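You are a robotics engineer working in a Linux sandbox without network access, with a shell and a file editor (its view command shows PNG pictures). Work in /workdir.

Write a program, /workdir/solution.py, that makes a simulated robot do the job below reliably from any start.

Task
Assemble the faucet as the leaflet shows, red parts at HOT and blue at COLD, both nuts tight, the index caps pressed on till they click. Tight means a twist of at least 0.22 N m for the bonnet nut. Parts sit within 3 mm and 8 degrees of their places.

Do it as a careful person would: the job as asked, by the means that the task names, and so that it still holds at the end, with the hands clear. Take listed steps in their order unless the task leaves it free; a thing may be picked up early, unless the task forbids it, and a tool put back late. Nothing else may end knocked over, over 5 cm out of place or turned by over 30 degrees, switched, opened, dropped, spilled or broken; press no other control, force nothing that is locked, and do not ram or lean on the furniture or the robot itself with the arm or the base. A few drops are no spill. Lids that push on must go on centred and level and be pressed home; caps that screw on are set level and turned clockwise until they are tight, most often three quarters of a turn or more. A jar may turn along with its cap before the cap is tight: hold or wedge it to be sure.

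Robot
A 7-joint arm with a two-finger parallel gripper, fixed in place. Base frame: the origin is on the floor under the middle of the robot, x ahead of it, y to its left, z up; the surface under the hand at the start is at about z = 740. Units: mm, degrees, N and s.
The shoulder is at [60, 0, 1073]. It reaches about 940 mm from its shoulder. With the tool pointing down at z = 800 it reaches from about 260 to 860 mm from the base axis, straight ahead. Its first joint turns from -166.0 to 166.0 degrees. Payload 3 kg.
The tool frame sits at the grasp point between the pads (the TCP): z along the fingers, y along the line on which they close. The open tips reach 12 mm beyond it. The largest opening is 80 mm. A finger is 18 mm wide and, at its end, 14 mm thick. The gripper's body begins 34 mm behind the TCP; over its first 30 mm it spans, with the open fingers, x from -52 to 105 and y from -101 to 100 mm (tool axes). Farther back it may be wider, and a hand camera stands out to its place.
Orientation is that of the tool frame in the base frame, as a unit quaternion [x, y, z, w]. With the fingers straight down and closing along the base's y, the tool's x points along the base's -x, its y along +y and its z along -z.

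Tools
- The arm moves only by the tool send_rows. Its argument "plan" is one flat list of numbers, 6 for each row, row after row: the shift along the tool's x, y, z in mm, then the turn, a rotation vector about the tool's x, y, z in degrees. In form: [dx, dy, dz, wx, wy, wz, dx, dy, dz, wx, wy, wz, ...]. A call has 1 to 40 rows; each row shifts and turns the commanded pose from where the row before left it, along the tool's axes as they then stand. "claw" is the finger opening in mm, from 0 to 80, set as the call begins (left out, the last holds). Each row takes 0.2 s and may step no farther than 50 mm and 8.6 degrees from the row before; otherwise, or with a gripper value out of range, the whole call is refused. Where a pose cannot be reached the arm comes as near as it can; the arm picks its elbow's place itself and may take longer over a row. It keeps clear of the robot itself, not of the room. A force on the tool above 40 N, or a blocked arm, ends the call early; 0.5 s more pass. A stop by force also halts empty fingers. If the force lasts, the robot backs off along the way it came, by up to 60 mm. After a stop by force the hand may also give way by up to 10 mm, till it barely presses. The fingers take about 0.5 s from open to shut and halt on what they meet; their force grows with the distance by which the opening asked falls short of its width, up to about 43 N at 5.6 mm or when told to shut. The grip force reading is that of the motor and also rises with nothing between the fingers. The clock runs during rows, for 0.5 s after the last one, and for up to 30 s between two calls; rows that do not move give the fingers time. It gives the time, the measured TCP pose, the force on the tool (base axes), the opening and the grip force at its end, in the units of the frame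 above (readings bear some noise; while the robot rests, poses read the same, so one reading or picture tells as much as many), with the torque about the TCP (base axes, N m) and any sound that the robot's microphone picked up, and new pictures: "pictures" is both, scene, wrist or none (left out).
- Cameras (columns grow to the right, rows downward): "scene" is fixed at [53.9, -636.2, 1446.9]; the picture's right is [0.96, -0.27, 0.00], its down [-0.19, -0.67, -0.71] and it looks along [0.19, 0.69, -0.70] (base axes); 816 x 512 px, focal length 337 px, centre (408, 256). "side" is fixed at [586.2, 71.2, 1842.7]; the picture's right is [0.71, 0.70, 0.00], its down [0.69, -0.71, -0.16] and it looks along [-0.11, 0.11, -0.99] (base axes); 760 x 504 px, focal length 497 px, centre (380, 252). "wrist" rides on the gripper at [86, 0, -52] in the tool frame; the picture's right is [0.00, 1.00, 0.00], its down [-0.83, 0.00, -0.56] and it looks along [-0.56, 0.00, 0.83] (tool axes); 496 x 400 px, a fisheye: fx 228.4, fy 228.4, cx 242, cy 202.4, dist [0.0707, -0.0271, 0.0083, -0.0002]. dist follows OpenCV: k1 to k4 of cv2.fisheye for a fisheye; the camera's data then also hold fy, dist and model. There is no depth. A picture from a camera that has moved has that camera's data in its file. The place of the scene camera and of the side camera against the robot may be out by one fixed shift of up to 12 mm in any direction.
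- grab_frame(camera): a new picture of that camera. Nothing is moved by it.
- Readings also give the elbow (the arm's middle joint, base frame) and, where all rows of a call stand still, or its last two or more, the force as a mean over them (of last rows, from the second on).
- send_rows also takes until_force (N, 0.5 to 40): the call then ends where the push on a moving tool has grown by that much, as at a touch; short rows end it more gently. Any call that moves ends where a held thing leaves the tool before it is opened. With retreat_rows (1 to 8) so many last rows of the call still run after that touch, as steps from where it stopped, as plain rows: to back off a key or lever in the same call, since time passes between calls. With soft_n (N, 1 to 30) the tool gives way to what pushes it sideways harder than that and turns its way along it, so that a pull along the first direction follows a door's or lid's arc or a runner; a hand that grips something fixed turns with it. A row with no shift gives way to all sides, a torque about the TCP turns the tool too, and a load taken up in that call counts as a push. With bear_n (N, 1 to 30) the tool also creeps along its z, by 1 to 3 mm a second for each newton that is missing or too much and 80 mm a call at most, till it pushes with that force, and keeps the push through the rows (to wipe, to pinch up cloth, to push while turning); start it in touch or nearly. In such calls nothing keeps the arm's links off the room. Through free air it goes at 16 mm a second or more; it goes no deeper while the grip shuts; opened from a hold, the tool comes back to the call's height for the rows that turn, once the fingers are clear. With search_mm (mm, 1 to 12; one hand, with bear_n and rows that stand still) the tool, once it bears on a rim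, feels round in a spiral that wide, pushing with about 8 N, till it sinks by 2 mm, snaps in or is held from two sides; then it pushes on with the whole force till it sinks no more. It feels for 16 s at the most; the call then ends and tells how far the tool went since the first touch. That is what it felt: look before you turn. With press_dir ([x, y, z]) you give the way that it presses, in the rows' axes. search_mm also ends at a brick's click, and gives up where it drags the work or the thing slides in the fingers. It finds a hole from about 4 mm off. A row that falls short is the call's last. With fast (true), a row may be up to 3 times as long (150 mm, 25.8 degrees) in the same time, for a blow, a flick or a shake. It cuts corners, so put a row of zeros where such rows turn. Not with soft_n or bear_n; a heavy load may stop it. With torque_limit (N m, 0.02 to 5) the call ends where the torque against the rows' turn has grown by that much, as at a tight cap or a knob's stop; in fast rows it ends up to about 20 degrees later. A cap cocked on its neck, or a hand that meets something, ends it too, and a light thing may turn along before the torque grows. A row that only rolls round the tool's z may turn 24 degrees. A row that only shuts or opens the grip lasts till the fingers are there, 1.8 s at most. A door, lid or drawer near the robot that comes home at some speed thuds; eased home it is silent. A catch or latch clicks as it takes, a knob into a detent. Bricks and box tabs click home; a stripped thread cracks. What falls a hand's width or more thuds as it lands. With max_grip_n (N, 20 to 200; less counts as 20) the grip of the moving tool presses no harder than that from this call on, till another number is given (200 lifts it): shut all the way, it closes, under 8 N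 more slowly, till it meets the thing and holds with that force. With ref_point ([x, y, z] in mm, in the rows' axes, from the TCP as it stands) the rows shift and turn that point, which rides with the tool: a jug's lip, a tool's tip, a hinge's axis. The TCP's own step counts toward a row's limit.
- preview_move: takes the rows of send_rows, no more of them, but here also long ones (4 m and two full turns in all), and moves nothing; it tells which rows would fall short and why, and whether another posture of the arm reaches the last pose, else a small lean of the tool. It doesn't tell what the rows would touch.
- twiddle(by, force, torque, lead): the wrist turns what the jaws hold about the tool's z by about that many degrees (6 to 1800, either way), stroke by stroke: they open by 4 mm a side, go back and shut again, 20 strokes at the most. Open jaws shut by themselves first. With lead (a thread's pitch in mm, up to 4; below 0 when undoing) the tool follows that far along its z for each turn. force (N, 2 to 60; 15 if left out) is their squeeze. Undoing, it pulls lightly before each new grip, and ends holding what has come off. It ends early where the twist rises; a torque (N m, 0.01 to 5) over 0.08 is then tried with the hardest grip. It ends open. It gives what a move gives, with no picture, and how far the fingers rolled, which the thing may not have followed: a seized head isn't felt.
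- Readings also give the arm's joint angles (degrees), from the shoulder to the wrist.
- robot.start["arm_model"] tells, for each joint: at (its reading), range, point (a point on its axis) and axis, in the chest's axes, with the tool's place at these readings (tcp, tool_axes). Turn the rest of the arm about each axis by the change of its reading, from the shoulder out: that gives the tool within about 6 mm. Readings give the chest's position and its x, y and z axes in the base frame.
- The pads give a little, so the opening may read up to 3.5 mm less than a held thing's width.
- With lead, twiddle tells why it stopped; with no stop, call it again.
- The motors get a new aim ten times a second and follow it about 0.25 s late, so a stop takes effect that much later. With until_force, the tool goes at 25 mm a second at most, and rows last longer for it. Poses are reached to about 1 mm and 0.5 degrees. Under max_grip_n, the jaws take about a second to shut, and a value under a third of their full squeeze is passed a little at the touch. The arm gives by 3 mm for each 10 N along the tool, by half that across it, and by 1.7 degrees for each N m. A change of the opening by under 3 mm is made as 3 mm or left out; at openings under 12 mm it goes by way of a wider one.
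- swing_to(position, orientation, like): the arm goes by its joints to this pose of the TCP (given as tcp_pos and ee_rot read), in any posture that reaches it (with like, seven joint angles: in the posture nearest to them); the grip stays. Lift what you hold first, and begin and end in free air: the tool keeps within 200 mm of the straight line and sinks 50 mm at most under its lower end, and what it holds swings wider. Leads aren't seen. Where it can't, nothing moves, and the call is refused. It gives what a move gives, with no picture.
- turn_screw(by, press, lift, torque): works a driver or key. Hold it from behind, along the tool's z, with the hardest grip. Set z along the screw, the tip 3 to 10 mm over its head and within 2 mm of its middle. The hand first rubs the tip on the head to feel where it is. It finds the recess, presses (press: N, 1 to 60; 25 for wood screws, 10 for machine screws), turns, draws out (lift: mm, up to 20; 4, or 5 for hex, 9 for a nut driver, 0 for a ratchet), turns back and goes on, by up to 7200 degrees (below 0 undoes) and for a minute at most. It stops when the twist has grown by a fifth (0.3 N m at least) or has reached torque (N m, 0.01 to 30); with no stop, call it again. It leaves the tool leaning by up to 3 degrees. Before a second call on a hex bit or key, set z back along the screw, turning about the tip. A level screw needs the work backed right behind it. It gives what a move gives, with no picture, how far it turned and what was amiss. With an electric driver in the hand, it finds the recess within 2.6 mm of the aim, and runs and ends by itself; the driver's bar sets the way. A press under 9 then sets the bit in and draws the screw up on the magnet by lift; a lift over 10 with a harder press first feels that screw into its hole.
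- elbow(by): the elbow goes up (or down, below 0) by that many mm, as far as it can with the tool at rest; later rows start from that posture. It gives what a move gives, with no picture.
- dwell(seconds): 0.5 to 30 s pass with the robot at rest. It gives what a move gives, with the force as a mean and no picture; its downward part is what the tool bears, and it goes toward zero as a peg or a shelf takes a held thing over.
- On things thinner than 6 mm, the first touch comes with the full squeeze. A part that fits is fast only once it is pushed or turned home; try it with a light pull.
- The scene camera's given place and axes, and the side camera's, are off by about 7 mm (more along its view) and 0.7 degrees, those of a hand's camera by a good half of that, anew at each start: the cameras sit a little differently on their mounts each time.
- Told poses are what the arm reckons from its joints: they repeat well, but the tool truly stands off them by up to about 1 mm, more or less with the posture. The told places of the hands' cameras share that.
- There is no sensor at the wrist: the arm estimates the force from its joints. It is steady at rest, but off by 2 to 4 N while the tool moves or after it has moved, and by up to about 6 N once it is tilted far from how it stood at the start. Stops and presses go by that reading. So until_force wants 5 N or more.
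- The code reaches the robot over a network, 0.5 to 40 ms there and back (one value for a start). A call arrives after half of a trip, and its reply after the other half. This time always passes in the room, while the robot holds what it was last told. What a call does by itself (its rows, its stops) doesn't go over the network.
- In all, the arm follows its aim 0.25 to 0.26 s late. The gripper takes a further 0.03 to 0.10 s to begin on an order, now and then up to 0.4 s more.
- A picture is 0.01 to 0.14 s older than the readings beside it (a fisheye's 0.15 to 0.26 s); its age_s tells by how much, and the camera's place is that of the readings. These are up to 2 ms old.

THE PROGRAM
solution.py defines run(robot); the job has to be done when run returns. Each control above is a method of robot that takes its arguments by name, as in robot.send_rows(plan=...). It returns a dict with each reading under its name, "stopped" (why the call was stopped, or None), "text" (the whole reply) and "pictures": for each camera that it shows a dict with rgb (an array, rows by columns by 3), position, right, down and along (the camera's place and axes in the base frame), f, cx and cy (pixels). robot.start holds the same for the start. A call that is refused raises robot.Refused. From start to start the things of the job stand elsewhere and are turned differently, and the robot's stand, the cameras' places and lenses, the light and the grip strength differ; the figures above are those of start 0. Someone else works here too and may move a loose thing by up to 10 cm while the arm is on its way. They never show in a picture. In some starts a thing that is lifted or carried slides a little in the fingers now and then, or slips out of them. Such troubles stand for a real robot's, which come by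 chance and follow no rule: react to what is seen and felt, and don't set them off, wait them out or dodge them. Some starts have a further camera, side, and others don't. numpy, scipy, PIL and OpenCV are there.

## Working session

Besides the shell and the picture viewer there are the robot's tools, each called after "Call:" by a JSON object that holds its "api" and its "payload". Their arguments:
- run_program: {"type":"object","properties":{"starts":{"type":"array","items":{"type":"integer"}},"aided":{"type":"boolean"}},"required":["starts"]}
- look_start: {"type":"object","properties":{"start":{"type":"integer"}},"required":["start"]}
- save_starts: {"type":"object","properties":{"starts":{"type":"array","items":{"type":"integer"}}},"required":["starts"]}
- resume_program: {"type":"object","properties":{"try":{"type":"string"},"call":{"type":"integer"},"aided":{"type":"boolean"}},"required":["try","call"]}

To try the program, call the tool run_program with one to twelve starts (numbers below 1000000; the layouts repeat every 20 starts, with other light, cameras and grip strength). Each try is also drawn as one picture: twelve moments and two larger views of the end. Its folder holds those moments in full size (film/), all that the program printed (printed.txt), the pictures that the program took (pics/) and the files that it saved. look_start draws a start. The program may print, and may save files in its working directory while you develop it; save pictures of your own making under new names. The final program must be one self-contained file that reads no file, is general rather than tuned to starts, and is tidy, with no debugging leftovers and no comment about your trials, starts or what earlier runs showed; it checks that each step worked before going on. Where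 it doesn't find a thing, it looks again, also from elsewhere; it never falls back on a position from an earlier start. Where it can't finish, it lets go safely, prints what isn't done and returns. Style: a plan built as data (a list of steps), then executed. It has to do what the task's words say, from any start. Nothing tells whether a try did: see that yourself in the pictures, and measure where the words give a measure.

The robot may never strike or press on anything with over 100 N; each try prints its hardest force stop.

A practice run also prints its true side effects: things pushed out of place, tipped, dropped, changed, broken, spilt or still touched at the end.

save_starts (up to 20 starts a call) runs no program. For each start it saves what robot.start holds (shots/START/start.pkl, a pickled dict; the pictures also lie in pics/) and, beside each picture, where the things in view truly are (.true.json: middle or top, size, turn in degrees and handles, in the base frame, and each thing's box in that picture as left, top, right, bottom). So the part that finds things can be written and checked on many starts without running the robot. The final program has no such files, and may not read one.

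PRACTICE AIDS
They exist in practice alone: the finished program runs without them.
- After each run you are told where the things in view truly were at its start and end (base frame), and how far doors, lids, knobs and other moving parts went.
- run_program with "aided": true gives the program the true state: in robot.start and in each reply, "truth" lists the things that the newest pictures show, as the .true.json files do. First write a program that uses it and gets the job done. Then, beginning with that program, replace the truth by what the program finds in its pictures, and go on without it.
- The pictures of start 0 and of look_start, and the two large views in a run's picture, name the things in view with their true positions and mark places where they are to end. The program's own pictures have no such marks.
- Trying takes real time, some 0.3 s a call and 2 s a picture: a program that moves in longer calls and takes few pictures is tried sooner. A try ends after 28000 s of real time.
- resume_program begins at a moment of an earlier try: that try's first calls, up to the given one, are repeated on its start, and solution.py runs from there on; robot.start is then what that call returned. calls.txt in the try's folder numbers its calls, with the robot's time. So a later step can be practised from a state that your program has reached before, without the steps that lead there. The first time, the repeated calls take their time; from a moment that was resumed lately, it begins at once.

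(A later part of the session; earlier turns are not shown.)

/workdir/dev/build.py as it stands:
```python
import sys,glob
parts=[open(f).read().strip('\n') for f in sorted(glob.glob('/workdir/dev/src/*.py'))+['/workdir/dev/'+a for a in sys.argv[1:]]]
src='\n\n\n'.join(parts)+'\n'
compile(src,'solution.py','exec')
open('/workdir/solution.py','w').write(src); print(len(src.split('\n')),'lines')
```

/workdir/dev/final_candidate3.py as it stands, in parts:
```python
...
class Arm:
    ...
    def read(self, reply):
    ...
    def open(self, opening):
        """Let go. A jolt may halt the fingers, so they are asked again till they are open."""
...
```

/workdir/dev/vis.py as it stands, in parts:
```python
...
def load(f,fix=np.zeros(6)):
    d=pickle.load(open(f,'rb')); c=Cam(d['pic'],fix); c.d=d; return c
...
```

Call:
{"api": "run_program", "payload": {"starts": [350,351,352,353,354,355,356,357,358,359]}}

```text
start 350: the program ran to its end; ended at 515 s after 324 calls; force stops 0; side effects: none; picture: runs/057_start350/film.png
truly, at the start (base frame, mm): red valve cartridge middle [473.0, 426.0, 772.0], turned 69.0 degrees; chrome collar middle [660.0, 302.0, 753.0], turned 103.0 degrees; acrylic knob middle [426.0, 70.0, 757.0], turned -27.0 degrees; blue valve cartridge middle [691.0, 160.0, 772.0], turned -9.0 degrees; chrome collar middle [443.0, 520.0, 753.0], turned 97.0 degrees; acrylic knob middle [662.0, -10.0, 757.0], turned -78.0 degrees; lift rod middle [617.0, -199.0, 790.0], turned -55.0 degrees; bonnet nut middle [688.0, 486.0, 750.0], turned 23.0 degrees; red index cap middle [487.0, -61.0, 747.0], turned -23.0 degrees; bonnet nut middle [631.0, 412.0, 750.0], turned -54.0 degrees; blue index cap middle [555.0, -59.0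, 747.0], turned 163.0 degrees; leaflet middle [852.0, 86.0, 873.0], turned -81.0 degrees; rod block middle [615.0, -199.0, 755.0], turned -55.0 degrees
truly, at the end (base frame, mm): red valve cartridge middle [590.0, 191.0, 819.0], turned 39.0 degrees; chrome collar middle [589.0, 192.0, 800.0], turned 94.0 degrees; acrylic knob middle [590.0, 89.0, 832.0], turned -18.0 degrees; blue valve cartridge middle [590.0, 90.0, 819.0], turned 22.0 degrees; chrome collar middle [590.0, 89.0, 800.0], turned 48.0 degrees; acrylic knob middle [590.0, 192.0, 832.0], turned -90.0 degrees; lift rod middle [611.0, 141.0, 811.0], turned -25.0 degrees; bonnet nut middle [590.0, 89.0, 805.0], turned -11.0 degrees; red index cap middle [590.0, 191.0, 853.0], turned 6.0 degrees; bonnet nut middle [590.0, 191.0, 805.0], turned -83.0 degrees; blue index cap middle [590.0, 90.0, 853.0], turned 174.0 degrees; leaflet middle [852.0, 86.0, 873.0], turned -81.0 degrees
fit the bonnet nut at COLD: the bonnet nut is no longer where it was

start 351: the program ran to its end; ended at 543 s after 334 calls; force stops 0; side effects: none; picture: runs/057_start351/film.png
truly, at the start (base frame, mm): red valve cartridge middle [436.0, 464.0, 772.0], turned 119.0 degrees; chrome collar middle [488.0, 209.0, 753.0], turned -137.0 degrees; acrylic knob middle [654.0, -89.0, 757.0], turned -19.0 degrees; blue valve cartridge middle [586.0, 398.0, 772.0], turned 177.0 degrees; chrome collar middle [515.0, 45.0, 753.0], turned -72.0 degrees; acrylic knob middle [726.0, 86.0, 757.0], turned -2.0 degrees; lift rod middle [518.0, -304.0, 790.0], turned -80.0 degrees; bonnet nut middle [713.0, 291.0, 750.0], turned 164.0 degrees; red index cap middle [455.0, -131.0, 747.0], turned 81.0 degrees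; bonnet nut middle [623.0, 303.0, 750.0], turned 62.0 degrees; blue index cap middle [500.0, -59.0, 747.0], turned -128.0 degrees; rod block middle [516.0, -304.0, 755.0], turned -80.0 degrees
truly, at the end (base frame, mm): red valve cartridge middle [640.0, 141.0, 819.0], turned 79.0 degrees; chrome collar middle [639.0, 39.0, 800.0], turned -160.0 degrees; acrylic knob middle [640.0, 40.0, 832.0], turned 1.0 degrees; blue valve cartridge middle [640.0, 39.0, 819.0], turned 148.0 degrees; chrome collar middle [640.0, 140.0, 800.0], turned -61.0 degrees; acrylic knob middle [640.0, 141.0, 832.0], turned -92.0 degrees; lift rod middle [661.0, 89.0, 810.0], turned -38.0 degrees; bonnet nut middle [640.0, 141.0, 805.0], turned 125.0 degrees; red index cap middle [640.0, 142.0, 853.0], turned 110.0 degrees; bonnet nut middle [640.0, 39.0, 805.0], turned 23.0 degrees; blue index cap middle [640.0, 40.0, 853.0], turned -118.0 degrees; leaflet middle [920.0, 76.0, 873.0], turned -81.0 degrees
fit the bonnet nut at COLD: the bonnet nut is no longer where it was

start 352: the program ran to its end; ended at 731 s after 415 calls; force stops 0; side effects: none; picture: runs/057_start352/film.png
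truly, at the start (base frame, mm): red valve cartridge middle [545.0, -91.0, 772.0], turned 56.0 degrees; chrome collar middle [625.0, -104.0, 753.0], turned -93.0 degrees; acrylic knob middle [175.0, -535.0, 757.0], turned -124.0 degrees; blue valve cartridge middle [502.0, -505.0, 772.0], turned -30.0 degrees; chrome collar middle [492.0, -293.0, 753.0], turned -85.0 degrees; acrylic knob middle [356.0, -683.0, 757.0], turned 160.0 degrees; lift rod middle [313.0, -539.0, 790.0], turned -146.0 degrees; bonnet nut middle [705.0, -153.0, 750.0], turned 142.0 degrees; red index cap middle [236.0, -435.0, 747.0], turned -168.0 degrees; bonnet nut middle [781.0, -176.0, 750.0], turned -167.0 degrees; blue index cap middle [339.0, -452.0, 747.0], turned 176.0 degrees; rod block middle [313.0, -537.0, 755.0], turned -146.0 degrees
truly, at the end (base frame, mm): red valve cartridge middle [553.0, -353.0, 819.0], turned 25.0 degrees; chrome collar middle [553.0, -353.0, 800.0], turned -113.0 degrees; acrylic knob middle [480.0, -425.0, 832.0], turned -93.0 degrees; blue valve cartridge middle [480.0, -425.0, 819.0], turned -29.0 degrees; chrome collar middle [480.0, -426.0, 800.0], turned -117.0 degrees; acrylic knob middle [553.0, -354.0, 832.0], turned -160.0 degrees; lift rod middle [529.0, -403.0, 810.0], turned -30.0 degrees; bonnet nut middle [552.0, -353.0, 805.0], turned 104.0 degrees; red index cap middle [553.0, -354.0, 853.0], turned -138.0 degrees; bonnet nut middle [480.0, -425.0, 805.0], turned 136.0 degrees; blue index cap middle [480.0, -425.0, 852.0], turned -174.0 degrees; leaflet middle [760.0, -532.0, 873.0], turned -127.0 degrees; rod block middle [313.0, -539.0, 755.0], turned -146.0 degrees
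fit the collar at COLD: the collar is no longer where it was
fit the lift rod at centre: the lift rod does not go into its place

start 353: the program ran to its end; ended at 538 s after 337 calls; force stops 0; side effects: none; picture: runs/057_start353/film.png
truly, at the start (base frame, mm): red valve cartridge middle [274.0, 611.0, 772.0], turned -92.0 degrees; chrome collar middle [367.0, 456.0, 753.0], turned -4.0 degrees; acrylic knob middle [635.0, 321.0, 757.0], turned 171.0 degrees; blue valve cartridge middle [495.0, 590.0, 772.0], turned -98.0 degrees; chrome collar middle [471.0, 387.0, 753.0], turned 24.0 degrees; acrylic knob middle [780.0, 338.0, 757.0], turned -149.0 degrees; lift rod middle [758.0, 245.0, 790.0], turned -76.0 degrees; bonnet nut middle [250.0, 502.0, 750.0], turned -88.0 degrees; red index cap middle [569.0, 171.0, 747.0], turned -168.0 degrees; bonnet nut middle [478.0, 660.0, 750.0], turned 65.0 degrees; blue index cap middle [544.0, 315.0, 747.0], turned 59.0 degrees
truly, at the end (base frame, mm): red valve cartridge middle [459.0, 517.0, 819.0], turned -112.0 degrees; chrome collar middle [531.0, 446.0, 800.0], turned 86.0 degrees; acrylic knob middle [460.0, 517.0, 832.0], turned -169.0 degrees; blue valve cartridge middle [531.0, 445.0, 819.0], turned -109.0 degrees; chrome collar middle [460.0, 517.0, 800.0], turned 39.0 degrees; acrylic knob middle [532.0, 445.0, 832.0], turned -130.0 degrees; lift rod middle [509.0, 495.0, 810.0], turned -44.0 degrees; bonnet nut middle [531.0, 445.0, 805.0], turned -126.0 degrees; red index cap middle [459.0, 517.0, 852.0], turned -139.0 degrees; bonnet nut middle [459.0, 517.0, 805.0], turned 68.0 degrees; blue index cap middle [531.0, 445.0, 853.0], turned 74.0 degrees

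start 354: the program ran to its end; ended at 555 s after 333 calls; force stops 0; side effects: none; picture: runs/057_start354/film.png
truly, at the start (base frame, mm): red valve cartridge middle [187.0, 688.0, 772.0], turned -147.0 degrees; chrome collar middle [246.0, 716.0, 753.0], turned -50.0 degrees; acrylic knob middle [196.0, 507.0, 757.0], turned 79.0 degrees; blue valve cartridge middle [106.0, 530.0, 772.0], turned -179.0 degrees; chrome collar middle [425.0, 609.0, 753.0], turned 8.0 degrees; acrylic knob middle [396.0, 390.0, 757.0], turned 152.0 degrees; lift rod middle [595.0, 323.0, 790.0], turned -30.0 degrees; bonnet nut middle [62.0, 627.0, 750.0], turned -24.0 degrees; red index cap middle [406.0, 210.0, 747.0], turned 157.0 degrees; bonnet nut middle [162.0, 609.0, 750.0], turned 95.0 degrees; blue index cap middle [354.0, 242.0, 747.0], turned 176.0 degrees; rod block middle [594.0, 322.0, 755.0], turned -30.0 degrees
truly, at the end (base frame, mm): red valve cartridge middle [318.0, 588.0, 819.0], turned -168.0 degrees; chrome collar middle [390.0, 516.0, 800.0], turned -71.0 degrees; acrylic knob middle [390.0, 516.0, 832.0], turned 71.0 degrees; blue valve cartridge middle [390.0, 516.0, 819.0], turned 149.0 degrees; chrome collar middle [317.0, 588.0, 800.0], turned -61.0 degrees; acrylic knob middle [318.0, 588.0, 832.0], turned -179.0 degrees; lift rod middle [365.0, 566.0, 810.0], turned -2.0 degrees; bonnet nut middle [390.0, 515.0, 805.0], turned -70.0 degrees; red index cap middle [318.0, 588.0, 853.0], turned -173.0 degrees; bonnet nut middle [317.0, 588.0, 805.0], turned 68.0 degrees; blue index cap middle [390.0, 516.0, 853.0], turned -164.0 degrees
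fit the knob at HOT: the knob is no longer where it was

start 355: the program ran to its end; ended at 525 s after 312 calls; force stops 0; side effects: none; picture: runs/057_start355/film.png
truly, at the start (base frame, mm): red valve cartridge middle [478.0, 258.0, 772.0], turned -128.0 degrees; chrome collar middle [615.0, 363.0, 753.0], turned 162.0 degrees; acrylic knob middle [517.0, 50.0, 757.0], turned -75.0 degrees; blue valve cartridge middle [721.0, 135.0, 772.0], turned -16.0 degrees; chrome collar middle [455.0, 493.0, 753.0], turned -90.0 degrees; acrylic knob middle [625.0, -288.0, 757.0], turned 32.0 degrees; lift rod middle [625.0, -111.0, 790.0], turned -55.0 degrees; bonnet nut middle [499.0, 343.0, 750.0], turned -1.0 degrees; red index cap middle [503.0, -180.0, 747.0], turned -18.0 degrees; bonnet nut middle [538.0, 241.0, 750.0], turned 81.0 degrees; blue index cap middle [428.0, 134.0, 747.0], turned 113.0 degrees; rod block middle [623.0, -111.0, 755.0], turned -55.0 degrees
truly, at the end (base frame, mm): red valve cartridge middle [640.0, 191.0, 819.0], turned -148.0 degrees; chrome collar middle [640.0, 190.0, 800.0], turned 152.0 degrees; acrylic knob middle [640.0, 190.0, 832.0], turned -55.0 degrees; blue valve cartridge middle [640.0, 90.0, 819.0], turned 54.0 degrees; chrome collar middle [639.0, 89.0, 800.0], turned -130.0 degrees; acrylic knob middle [641.0, 89.0, 832.0], turned 82.0 degrees; lift rod middle [659.0, 139.0, 810.0], turned -35.0 degrees; bonnet nut middle [640.0, 89.0, 805.0], turned -51.0 degrees; red index cap middle [640.0, 191.0, 853.0], turned 22.0 degrees; bonnet nut middle [640.0, 191.0, 805.0], turned 170.0 degrees; blue index cap middle [640.0, 90.0, 852.0], turned 124.0 degrees; leaflet middle [900.0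, 114.0, 873.0], turned -81.0 degrees; rod block middle [623.0, -111.0, 755.0], turned -55.0 degrees

start 356: the program ran to its end; ended at 557 s after 327 calls; force stops 0; side effects: none; picture: runs/057_start356/film.png
truly, at the start (base frame, mm): red valve cartridge middle [513.0, 492.0, 772.0], turned -7.0 degrees; chrome collar middle [422.0, 471.0, 753.0], turned -82.0 degrees; acrylic knob middle [504.0, 227.0, 757.0], turned 169.0 degrees; blue valve cartridge middle [688.0, 174.0, 772.0], turned 1.0 degrees; chrome collar middle [462.0, 98.0, 753.0], turned 75.0 degrees; acrylic knob middle [687.0, 89.0, 757.0], turned -152.0 degrees; lift rod middle [585.0, -171.0, 790.0], turned -113.0 degrees; bonnet nut middle [647.0, 420.0, 750.0], turned -11.0 degrees; red index cap middle [420.0, 8.0, 747.0], turned -50.0 degrees; bonnet nut middle [575.0, 382.0, 750.0], turned 24.0 degrees; blue index cap middle [577.0, -97.0, 747.0], turned 170.0 degrees; rod block middle [584.0, -170.0, 755.0], turned -113.0 degrees; leaflet middle [849.0, 205.0, 873.0], turned -87.0 degrees
truly, at the end (base frame, mm): red valve cartridge middle [590.0, 191.0, 819.0], turned -37.0 degrees; chrome collar middle [589.0, 89.0, 800.0], turned -132.0 degrees; acrylic knob middle [590.0, 89.0, 832.0], turned 169.0 degrees; blue valve cartridge middle [590.0, 89.0, 819.0], turned -10.0 degrees; chrome collar middle [590.0, 191.0, 800.0], turned -25.0 degrees; acrylic knob middle [591.0, 191.0, 832.0], turned 148.0 degrees; lift rod middle [610.0, 142.0, 810.0], turned -62.0 degrees; bonnet nut middle [590.0, 89.0, 805.0], turned -46.0 degrees; red index cap middle [590.0, 191.0, 852.0], turned -31.0 degrees; bonnet nut middle [590.0, 191.0, 805.0], turned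 -10.0 degrees; blue index cap middle [591.0, 89.0, 853.0], turned -171.0 degrees; leaflet middle [849.0, 205.0, 873.0], turned -87.0 degrees

start 357: the program ran to its end; ended at 568 s after 339 calls; force stops 0; side effects: none; picture: runs/057_start357/film.png
truly, at the start (base frame, mm): red valve cartridge middle [97.0, 818.0, 772.0], turned 100.0 degrees; chrome collar middle [122.0, 443.0, 753.0], turned -138.0 degrees; acrylic knob middle [340.0, 641.0, 757.0], turned 141.0 degrees; blue valve cartridge middle [452.0, 425.0, 772.0], turned -141.0 degrees; chrome collar middle [191.0, 405.0, 753.0], turned -58.0 degrees; acrylic knob middle [573.0, 333.0, 757.0], turned -89.0 degrees; lift rod middle [455.0, 318.0, 790.0], turned -40.0 degrees; bonnet nut middle [224.0, 809.0, 750.0], turned -86.0 degrees; red index cap middle [390.0, 196.0, 747.0], turned -145.0 degrees; bonnet nut middle [193.0, 712.0, 750.0], turned -179.0 degrees; blue index cap middle [307.0, 368.0, 747.0], turned 13.0 degrees
truly, at the end (base frame, mm): red valve cartridge middle [283.0, 552.0, 819.0], turned 88.0 degrees; chrome collar middle [355.0, 481.0, 800.0], turned -158.0 degrees; acrylic knob middle [282.0, 553.0, 832.0], turned -99.0 degrees; blue valve cartridge middle [354.0, 480.0, 819.0], turned -131.0 degrees; chrome collar middle [283.0, 552.0, 800.0], turned -78.0 degrees; acrylic knob middle [354.0, 480.0, 832.0], turned -78.0 degrees; lift rod middle [333.0, 532.0, 810.0], turned -20.0 degrees; bonnet nut middle [354.0, 480.0, 805.0], turned 177.0 degrees; red index cap middle [283.0, 552.0, 853.0], turned -116.0 degrees; bonnet nut middle [282.0, 552.0, 805.0], turned 156.0 degrees; blue index cap middle [354.0, 480.0, 852.0], turned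 19.0 degrees; rod block middle [453.0, 318.0, 755.0], turned -40.0 degrees; leaflet middle [543.0, 688.0, 873.0], turned -35.0 degrees

start 358: the program ran to its end; ended at 626 s after 368 calls; force stops 1, the hardest at 40 N; side effects: none; picture: runs/057_start358/film.png
truly, at the start (base frame, mm): red valve cartridge middle [817.0, 230.0, 772.0], turned 85.0 degrees; chrome collar middle [549.0, 281.0, 753.0], turned 73.0 degrees; acrylic knob middle [571.0, 159.0, 757.0], turned 161.0 degrees; blue valve cartridge middle [808.0, 461.0, 772.0], turned 30.0 degrees; chrome collar middle [823.0, 334.0, 753.0], turned -115.0 degrees; acrylic knob middle [609.0, -109.0, 757.0], turned -101.0 degrees; lift rod middle [697.0, -247.0, 790.0], turned -93.0 degrees; bonnet nut middle [697.0, 468.0, 750.0], turned 149.0 degrees; red index cap middle [537.0, -148.0, 747.0], turned 175.0 degrees; bonnet nut middle [615.0, 239.0, 750.0], turned -174.0 degrees; blue index cap middle [615.0, -47.0, 747.0], turned -28.0 degrees; rod block middle [696.0, -246.0, 755.0], turned -93.0 degrees
truly, at the end (base frame, mm): red valve cartridge middle [740.0, 141.0, 819.0], turned 75.0 degrees; chrome collar middle [740.0, 39.0, 800.0], turned 44.0 degrees; acrylic knob middle [741.0, 142.0, 832.0], turned 139.0 degrees; blue valve cartridge middle [740.0, 40.0, 819.0], turned 39.0 degrees; chrome collar middle [740.0, 140.0, 800.0], turned -85.0 degrees; acrylic knob middle [740.0, 40.0, 832.0], turned -71.0 degrees; lift rod middle [759.0, 90.0, 810.0], turned -36.0 degrees; bonnet nut middle [740.0, 39.0, 805.0], turned 92.0 degrees; red index cap middle [741.0, 141.0, 853.0], turned -146.0 degrees; bonnet nut middle [740.0, 141.0, 805.0], turned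 157.0 degrees; blue index cap middle [740.0, 40.0, 852.0], turned -18.0 degrees
fit the collar at COLD: the collar slid in the fingers
fit the knob at HOT: the knob slipped out of the fingers

start 359: the program ran to its end; ended at 524 s after 322 calls; force stops 0; side effects: none; picture: runs/057_start359/film.png
truly, at the start (base frame, mm): red valve cartridge middle [337.0, 734.0, 772.0], turned 107.0 degrees; chrome collar middle [98.0, 760.0, 753.0], turned 62.0 degrees; acrylic knob middle [329.0, 342.0, 757.0], turned 78.0 degrees; blue valve cartridge middle [166.0, 634.0, 772.0], turned -55.0 degrees; chrome collar middle [25.0, 685.0, 753.0], turned -39.0 degrees; acrylic knob middle [233.0, 454.0, 757.0], turned 24.0 degrees; lift rod middle [453.0, 397.0, 790.0], turned -63.0 degrees; bonnet nut middle [-6.0, 755.0, 750.0], turned -27.0 degrees; red index cap middle [415.0, 249.0, 747.0], turned 79.0 degrees; bonnet nut middle [210.0, 769.0, 750.0], turned -24.0 degrees; blue index cap middle [430.0, 461.0, 747.0], turned -75.0 degrees; rod block middle [451.0, 397.0, 755.0], turned -63.0 degrees; leaflet middle [537.0, 767.0, 873.0], turned -51.0 degrees
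truly, at the end (base frame, mm): red valve cartridge middle [282.0, 623.0, 819.0], turned 107.0 degrees; chrome collar middle [282.0, 624.0, 800.0], turned 38.0 degrees; acrylic knob middle [354.0, 552.0, 832.0], turned 98.0 degrees; blue valve cartridge middle [354.0, 551.0, 819.0], turned -75.0 degrees; chrome collar middle [354.0, 551.0, 800.0], turned -69.0 degrees; acrylic knob middle [282.0, 623.0, 832.0], turned -46.0 degrees; lift rod middle [330.0, 601.0, 810.0], turned -24.0 degrees; bonnet nut middle [354.0, 551.0, 805.0], turned -77.0 degrees; red index cap middle [282.0, 623.0, 853.0], turned 108.0 degrees; bonnet nut middle [282.0, 623.0, 805.0], turned -56.0 degrees; blue index cap middle [354.0, 551.0, 852.0], turned -85.0 degrees; rod block middle [451.0, 397.0, 755.0], turned -63.0 degrees
fit the collar at HOT: the collar is no longer where it was
```

View /workdir/runs/056_start342/film.png

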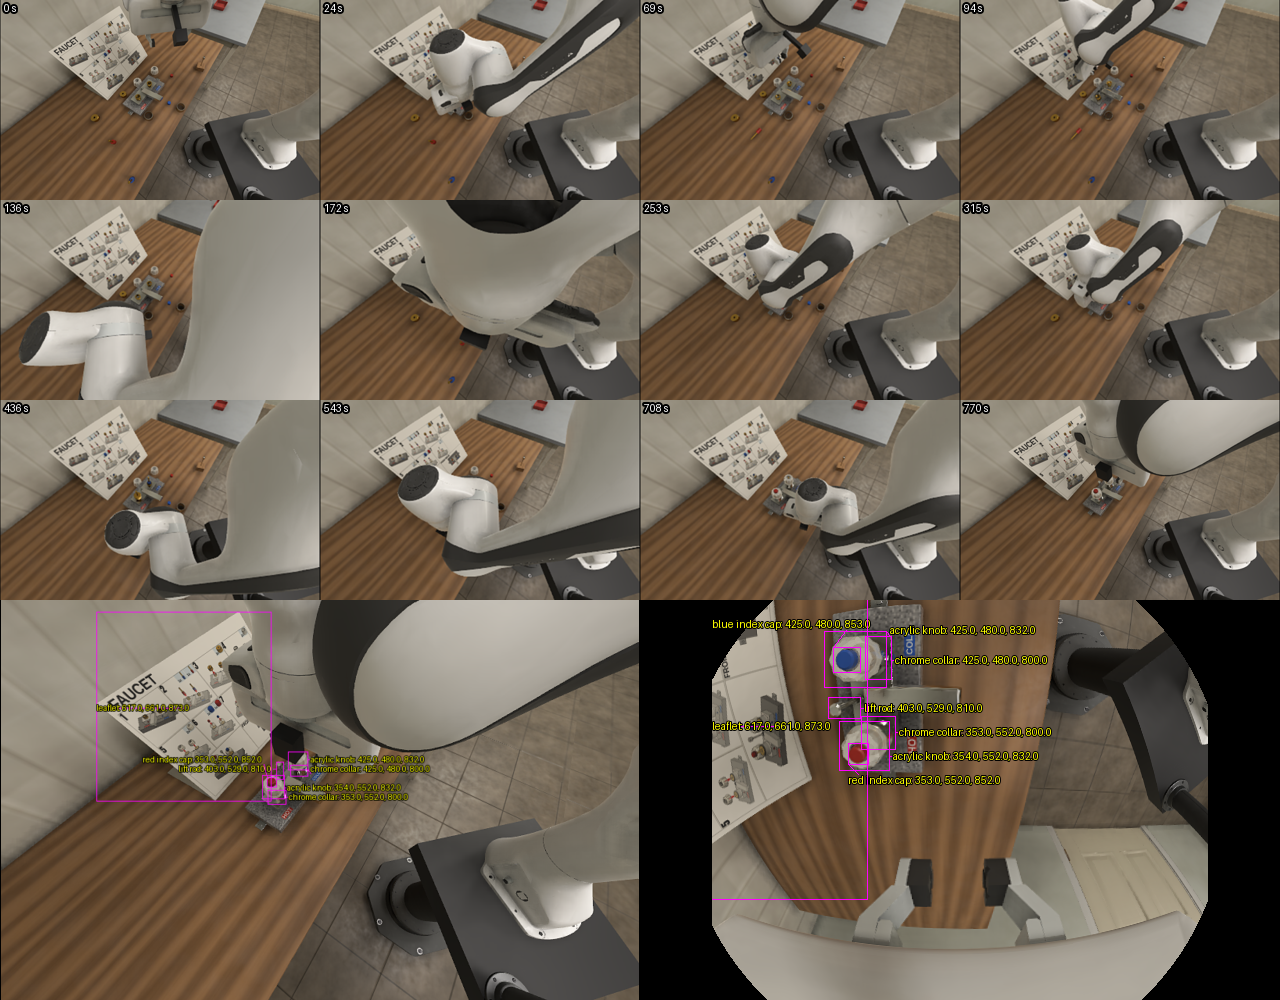

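```bash
cd /workdir/runs/057_start358; grep -v "send_rows$" calls.txt; python - <<'E'
import json,glob,os
import numpy as np
fs=sorted(glob.glob('pics/*_wrist.json'))
print(json.load(open(fs[3])).keys())
for f in fs[30:]:
    d=json.load(open(f)); print(os.path.basename(f)[:3], np.round(d['position']).astype(int).tolist(), end='; ')
E
echo; sed -n 200,300p calls.txt | awk '{printf "%s:%s ", $1,$2}'
```

```text
47 93.8 s swing_to
dict_keys(['position', 'right', 'down', 'along', 'f', 'cx', 'cy', 'fy', 'dist', 'model', 'age_s'])
170 [725, -47, 942]; 175 [724, -46, 936]; 234 [829, 337, 928]; 236 [762, 257, 825]; 240 [762, 257, 842]; 247 [554, 27, 928]; 249 [521, -52, 850]; 253 [521, -52, 866]; 255 [726, 56, 948]; 262 [725, 56, 937]; 264 [554, 280, 928]; 266 [564, 194, 849]; 270 [563, 194, 866]; 273 [710, -42, 948]; 280 [556, 290, 928]; 282 [566, 204, 850]; 286 [565, 204, 866]; 289 [710, -42, 949]; 294 [711, -43, 936]; 296 [576, 156, 929]; 298 [557, 72, 857]; 305 [576, 155, 929]; 307 [548, 30, 928]; 309 [682, 97, 928]; 311 [581, 74, 858]; 316 [580, 74, 858]; 318 [740, 53, 940]; 323 [741, 54, 936]; 325 [612, -113, 928]; 327 [565, -185, 857]; 332 [564, -185, 858]; 334 [740, -48, 940]; 339 [741, -48, 936]; 341 [541, -153, 927]; 343 [494, -225, 839]; 347 [494, -225, 855]; 350 [741, 54, 937]; 355 [741, 54, 937]; 366 [618, -51, 928]; 368 [585, -130, 838]; 372 [585, -130, 855]; 375 [725, -46, 937]; 382 [724, -47, 935]; 394 [701, -252, 928]; 396 [618, -353, 928]; 398 [569, -231, 929]; 400 [633, -305, 920]; 404 [632, -304, 926]; 406 [760, 4, 943]; 411 [760, 4, 937]; 413 [764, 87, 927]; 
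200:351.3 201:353.4 202:354.8 203:355.9 204:356.6 205:360.6 206:364.5 207:365.8 208:367.3 209:368.6 210:369.3 211:371.7 212:372.4 213:374.6 214:375.9 215:377.1 216:377.8 217:380.1 218:380.8 219:381.6 220:387.3 221:392.6 222:393.9 223:395.3 224:396.0 225:398.1 226:398.8 227:401.2 228:401.9 229:403.9 230:405.2 231:406.3 232:407.0 233:409.5 234:410.2 235:411.8 236:414.8 237:419.0 238:420.4 239:421.7 240:422.7 241:423.4 242:425.7 243:426.4 244:428.6 245:429.9 246:431.0 247:431.8 248:434.6 249:435.4 250:436.2 251:443.9 252:445.4 253:446.7 254:447.4 255:449.3 256:450.0 257:452.7 258:453.4 259:456.2 260:457.5 261:458.9 262:460.4 263:462.9 264:463.6 265:466.5 266:467.2 267:469.6 268:470.3 269:476.1 270:476.8 271:480.6 272:481.9 273:483.0 274:483.7 275:485.8 276:486.5 277:487.3 278:492.6 279:494.4 280:495.5 281:496.2 282:497.9 283:498.6 284:501.6 285:502.3 286:505.1 287:506.4 288:507.5 289:508.2 290:510.5 291:511.2 292:512.0 293:517.5 294:518.6 295:519.7 296:520.4 297:522.2 298:523.0 299:525.1 300:525.8 
```

View /workdir/runs/057_start358/film.png

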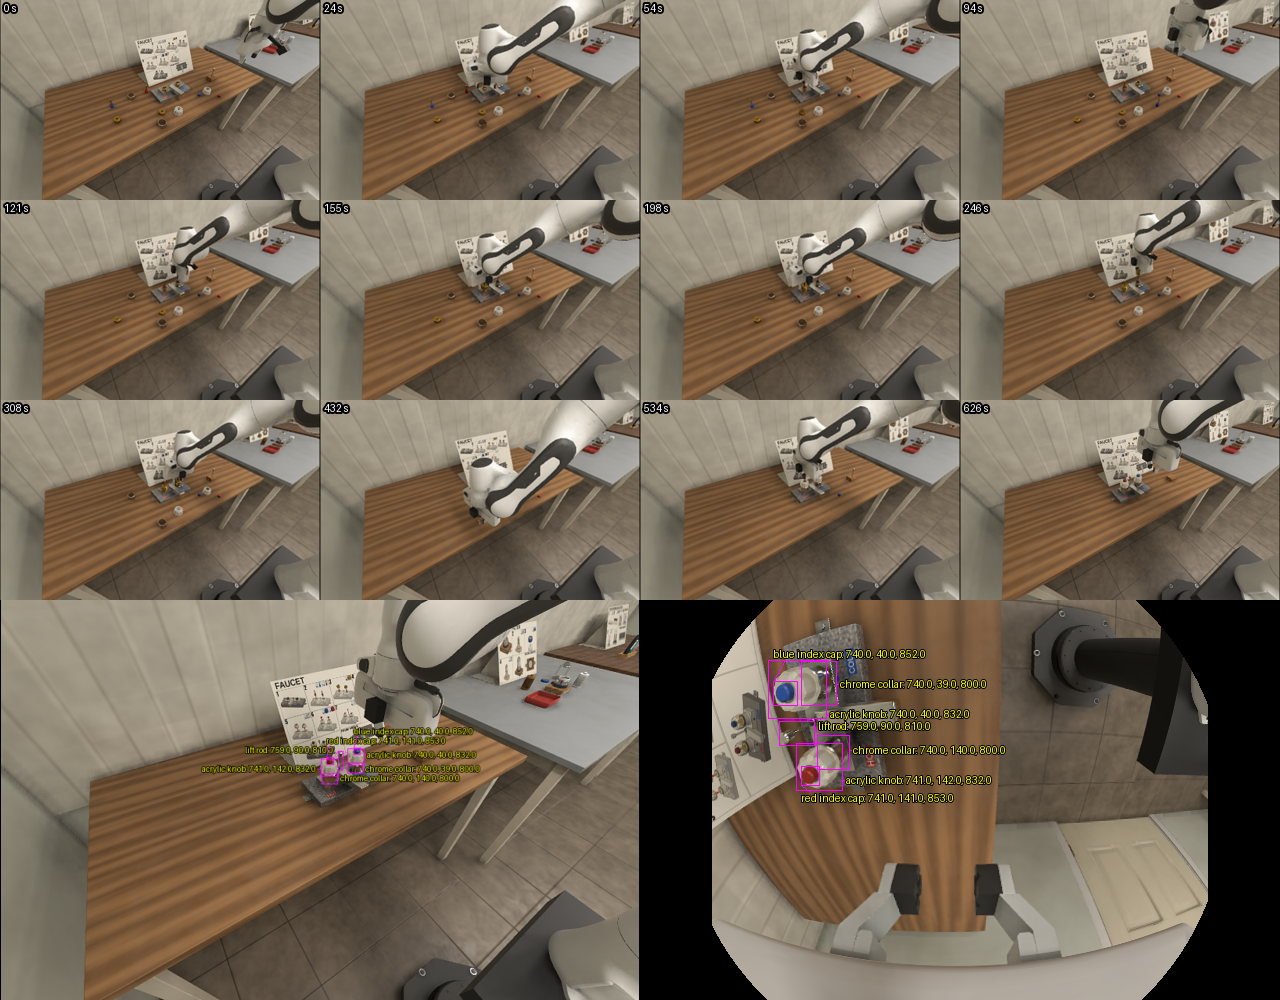

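```bash
cd /workdir; cat > solution.py <<'E'
def run(robot):
    print([l for l in robot.start["text"].split("\n") if "stop" in l or "tcp_pos" in l or "ft_force" in l])
E
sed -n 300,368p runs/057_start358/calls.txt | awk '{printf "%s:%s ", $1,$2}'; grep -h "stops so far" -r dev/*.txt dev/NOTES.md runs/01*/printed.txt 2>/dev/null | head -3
```

```text
300:525.8 301:528.0 302:529.3 303:530.4 304:531.1 305:534.1 306:534.9 307:535.6 308:538.0 309:539.3 310:540.2 311:540.9 312:542.3 313:546.2 314:547.1 315:548.0 316:548.9 317:549.8 318:550.8 319:551.7 320:552.4 321:553.8 322:554.6 323:556.9 324:557.6 325:559.8 326:561.1 327:562.2 328:562.9 329:565.2 330:565.9 331:566.7 332:569.1 333:571.0 334:578.7 335:580.0 336:581.0 337:581.7 338:583.1 339:586.7 340:587.6 341:588.5 342:589.4 343:590.3 344:591.2 345:592.2 346:592.9 347:594.5 348:595.2 349:597.1 350:597.8 351:600.0 352:600.7 353:603.0 354:603.7 355:606.3 356:607.6 357:608.7 358:609.4 359:613.6 360:614.3 361:615.1 362:619.4 363:620.7 364:621.6 365:622.4 366:623.7 367:624.5 368:626.4     24.5 [590.4  91.1 828.5] ['stops so far: 1, the hardest at 40 N', 'stopped in row 9: the force on the tool passed its limit at 40 N (the readings are from after the stop); the commanded pose is now the measured one']
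    25.6 [571.1  90.8 837.2] ['stops so far: 1, the hardest at 40 N']
    27.9 [571.2  91.3 825.4] ['stops so far: 1, the hardest at 40 N', "stopped in row 9: the force on the tool changed by as much as was asked; the commanded pose now lies on the row's line, as far along as the tool got"]
```

Call:
{"api": "resume_program", "payload": {"try": "057_start358", "call": 226, "aided": true}}

```text
start 358: the program ran to its end; ended at 399 s after 0 calls; force stops 1, the hardest at 40 N; side effects: none; picture: runs/058_start358/film.png
truly, at the start (base frame, mm): red valve cartridge middle [817.0, 230.0, 772.0], turned 85.0 degrees; chrome collar middle [549.0, 281.0, 753.0], turned 73.0 degrees; acrylic knob middle [571.0, 159.0, 757.0], turned 161.0 degrees; blue valve cartridge middle [808.0, 461.0, 772.0], turned 30.0 degrees; chrome collar middle [823.0, 334.0, 753.0], turned -115.0 degrees; acrylic knob middle [609.0, -109.0, 757.0], turned -101.0 degrees; lift rod middle [697.0, -247.0, 790.0], turned -93.0 degrees; bonnet nut middle [697.0, 468.0, 750.0], turned 149.0 degrees; red index cap middle [537.0, -148.0, 747.0], turned 175.0 degrees; bonnet nut middle [615.0, 239.0, 750.0], turned -174.0 degrees; blue index cap middle [615.0, -47.0, 747.0], turned -28.0 degrees; rod block middle [696.0, -246.0, 755.0], turned -93.0 degrees
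truly, at the end (base frame, mm): red valve cartridge middle [740.0, 141.0, 819.0], turned 75.0 degrees; chrome collar middle [549.0, 281.0, 753.0], turned 73.0 degrees; acrylic knob middle [571.0, 159.0, 757.0], turned 161.0 degrees; blue valve cartridge middle [740.0, 40.0, 819.0], turned 39.0 degrees; chrome collar middle [740.0, 140.0, 800.0], turned -85.0 degrees; acrylic knob middle [609.0, -109.0, 757.0], turned -101.0 degrees; lift rod middle [697.0, -247.0, 790.0], turned -93.0 degrees; bonnet nut middle [740.0, 39.0, 805.0], turned 92.0 degrees; red index cap middle [537.0, -148.0, 747.0], turned 175.0 degrees; bonnet nut middle [740.0, 141.0, 805.0], turned 157.0 degrees; blue index cap middle [615.0, -47.0, 747.0], turned -28.0 degrees
['tcp_pos: [524.4, 361.6, 876.7]', 'ft_force: [0.0, -1.0, -1.3]', 'stops so far: 1, the hardest at 40 N']
```

Call:
{"api": "resume_program", "payload": {"try": "057_start358", "call": 196, "aided": true}}

```text
start 358: the program ran to its end; ended at 341 s after 0 calls; force stops 1, the hardest at 40 N; side effects: none; picture: runs/059_start358/film.png
truly, at the start (base frame, mm): red valve cartridge middle [817.0, 230.0, 772.0], turned 85.0 degrees; chrome collar middle [549.0, 281.0, 753.0], turned 73.0 degrees; acrylic knob middle [571.0, 159.0, 757.0], turned 161.0 degrees; blue valve cartridge middle [808.0, 461.0, 772.0], turned 30.0 degrees; chrome collar middle [823.0, 334.0, 753.0], turned -115.0 degrees; acrylic knob middle [609.0, -109.0, 757.0], turned -101.0 degrees; lift rod middle [697.0, -247.0, 790.0], turned -93.0 degrees; bonnet nut middle [697.0, 468.0, 750.0], turned 149.0 degrees; red index cap middle [537.0, -148.0, 747.0], turned 175.0 degrees; bonnet nut middle [615.0, 239.0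, 750.0], turned -174.0 degrees; blue index cap middle [615.0, -47.0, 747.0], turned -28.0 degrees; rod block middle [696.0, -246.0, 755.0], turned -93.0 degrees
truly, at the end (base frame, mm): red valve cartridge middle [740.0, 141.0, 819.0], turned 75.0 degrees; chrome collar middle [549.0, 281.0, 753.0], turned 73.0 degrees; acrylic knob middle [571.0, 159.0, 757.0], turned 161.0 degrees; blue valve cartridge middle [740.0, 40.0, 819.0], turned 39.0 degrees; chrome collar middle [823.0, 334.0, 753.0], turned -115.0 degrees; acrylic knob middle [609.0, -109.0, 757.0], turned -101.0 degrees; lift rod middle [697.0, -247.0, 790.0], turned -93.0 degrees; bonnet nut middle [740.0, 39.0, 805.0], turned 92.0 degrees; red index cap middle [537.0, -148.0, 747.0], turned 175.0 degrees; bonnet nut middle [740.0, 141.0, 805.0], turned 157.0 degrees; blue index cap middle [615.0, -47.0, 747.0], turned -28.0 degrees; leaflet middle [960.0, -21.0, 873.0], turned -89.0 degrees; rod block middle [696.0, -246.0, 755.0], turned -93.0 degrees
['tcp_pos: [739.5, 39.1, 885.4]', 'ft_force: [0.4, -0.6, -1.7]', 'stops so far: 1, the hardest at 40 N']
```

```bash
cd /workdir; sed -n 20,200p runs/057_start358/calls.txt | awk '{printf "%s:%.1f ", $1,$2-p; p=$2}'
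```

```text
20:38.7 21:0.7 22:3.0 23:1.3 24:1.1 25:0.8 26:1.7 27:0.7 28:0.8 29:2.2 30:3.3 31:1.8 32:1.1 33:0.7 34:3.4 35:0.7 36:7.6 37:0.7 38:3.0 39:1.3 40:1.1 41:0.7 42:4.3 43:3.9 44:1.6 45:1.3 46:1.9 47:4.4 48:1.6 49:0.7 50:2.5 51:0.7 52:3.0 53:1.3 54:1.1 55:0.7 56:2.1 57:0.8 58:0.7 59:2.2 60:1.9 61:7.6 62:1.3 63:1.1 64:0.7 65:2.3 66:0.7 67:2.6 68:0.7 69:2.2 70:1.3 71:1.1 72:0.7 73:2.1 74:0.7 75:0.8 76:6.9 77:1.3 78:1.4 79:0.7 80:3.2 81:2.5 82:1.5 83:4.7 84:1.8 85:2.7 86:1.7 87:4.7 88:1.3 89:2.8 90:1.5 91:4.7 92:1.2 93:1.3 94:2.8 95:1.5 96:4.7 97:1.7 98:2.8 99:1.5 100:4.7 101:1.7 102:2.8 103:0.7 104:0.8 105:0.7 106:0.7 107:0.8 108:0.7 109:1.7 110:0.7 111:0.7 112:0.7 113:0.8 114:0.7 115:0.7 116:0.7 117:0.7 118:0.8 119:0.8 120:0.7 121:0.7 122:0.7 123:0.7 124:0.8 125:0.7 126:0.7 127:0.7 128:0.7 129:1.4 130:1.0 131:2.6 132:0.7 133:2.4 134:0.7 135:2.2 136:1.3 137:1.1 138:0.8 139:3.3 140:0.7 141:0.7 142:7.0 143:1.3 144:1.3 145:0.8 146:3.0 147:2.5 148:1.5 149:4.7 150:1.3 151:2.7 152:1.6 153:5.5 154:1.9 155:2.7 156:1.5 157:4.8 158:1.3 159:2.7 160:1.5 161:4.7 162:1.2 163:2.7 164:1.5 165:5.5 166:2.0 167:2.9 168:0.7 169:0.7 170:0.7 171:0.7 172:0.7 173:0.8 174:1.5 175:0.7 176:0.7 177:0.8 178:0.7 179:0.7 180:0.7 181:0.7 182:0.7 183:0.8 184:0.7 185:0.8 186:0.7 187:0.7 188:0.8 189:0.8 190:0.7 191:0.7 192:0.7 193:0.8 194:0.7 195:1.3 196:0.9 197:3.4 198:0.7 199:6.0 200:0.7 
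```

Call:
{"api": "resume_program", "payload": {"try": "057_start358", "call": 92, "aided": true}}

```text
start 358: the program ran to its end; ended at 184 s after 0 calls; force stops 1, the hardest at 40 N; side effects: none; picture: runs/060_start358/film.png
truly, at the start (base frame, mm): red valve cartridge middle [817.0, 230.0, 772.0], turned 85.0 degrees; chrome collar middle [549.0, 281.0, 753.0], turned 73.0 degrees; acrylic knob middle [571.0, 159.0, 757.0], turned 161.0 degrees; blue valve cartridge middle [808.0, 461.0, 772.0], turned 30.0 degrees; chrome collar middle [823.0, 334.0, 753.0], turned -115.0 degrees; acrylic knob middle [609.0, -109.0, 757.0], turned -101.0 degrees; lift rod middle [697.0, -247.0, 790.0], turned -93.0 degrees; bonnet nut middle [697.0, 468.0, 750.0], turned 149.0 degrees; red index cap middle [537.0, -148.0, 747.0], turned 175.0 degrees; bonnet nut middle [615.0, 239.0, 750.0], turned -174.0 degrees; blue index cap middle [615.0, -47.0, 747.0], turned -28.0 degrees; rod block middle [696.0, -246.0, 755.0], turned -93.0 degrees
truly, at the end (base frame, mm): red valve cartridge middle [740.0, 141.0, 819.0], turned 75.0 degrees; chrome collar middle [549.0, 281.0, 753.0], turned 73.0 degrees; acrylic knob middle [571.0, 159.0, 757.0], turned 161.0 degrees; blue valve cartridge middle [740.0, 40.0, 819.0], turned 39.0 degrees; chrome collar middle [823.0, 334.0, 753.0], turned -115.0 degrees; acrylic knob middle [609.0, -109.0, 757.0], turned -101.0 degrees; lift rod middle [697.0, -247.0, 790.0], turned -93.0 degrees; bonnet nut middle [697.0, 468.0, 750.0], turned 149.0 degrees; red index cap middle [537.0, -148.0, 747.0], turned 175.0 degrees; bonnet nut middle [740.0, 141.0, 807.0], turned -102.0 degrees; blue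 index cap middle [615.0, -47.0, 747.0], turned -28.0 degrees; leaflet middle [960.0, -21.0, 873.0], turned -89.0 degrees; rod block middle [696.0, -246.0, 755.0], turned -93.0 degrees
['tcp_pos: [738.5, 141.6, 818.3]', 'ft_force: [0.8, 0.1, -0.9]', 'stops so far: 1, the hardest at 40 N', 'stopped in row 1: the force on the tool passed its limit at 40 N (the readings are from after the stop); the commanded pose is now the measured one']
```

```bash
cd /workdir/dev; python build.py; cd ..; cmp solution.py dev/final_candidate3.py && cmp solution.py runs/057_start359/solution.py && cmp solution.py runs/056_start340/solution.py && echo "identical to the tested file"; python -c "import ast;ast.parse(open('solution.py').read());print('parses')"; grep -nE "open\(['\"]|pickle|truth|np\.load|imread|imwrite" solution.py; cat runs/05[67]_*/printed.txt | sed 's/.*: the //' | sed -E 's/^(red |blue |bonnet |lift )?[a-z]+ //' | sort | uniq -c
```

```text
1488 lines
identical to the tested file
parses
      1 does not go into its place
      6 is no longer where it was
      1 slid in the fingers
      1 slid in the fingers and was put back
      8 slipped out of the fingers
```

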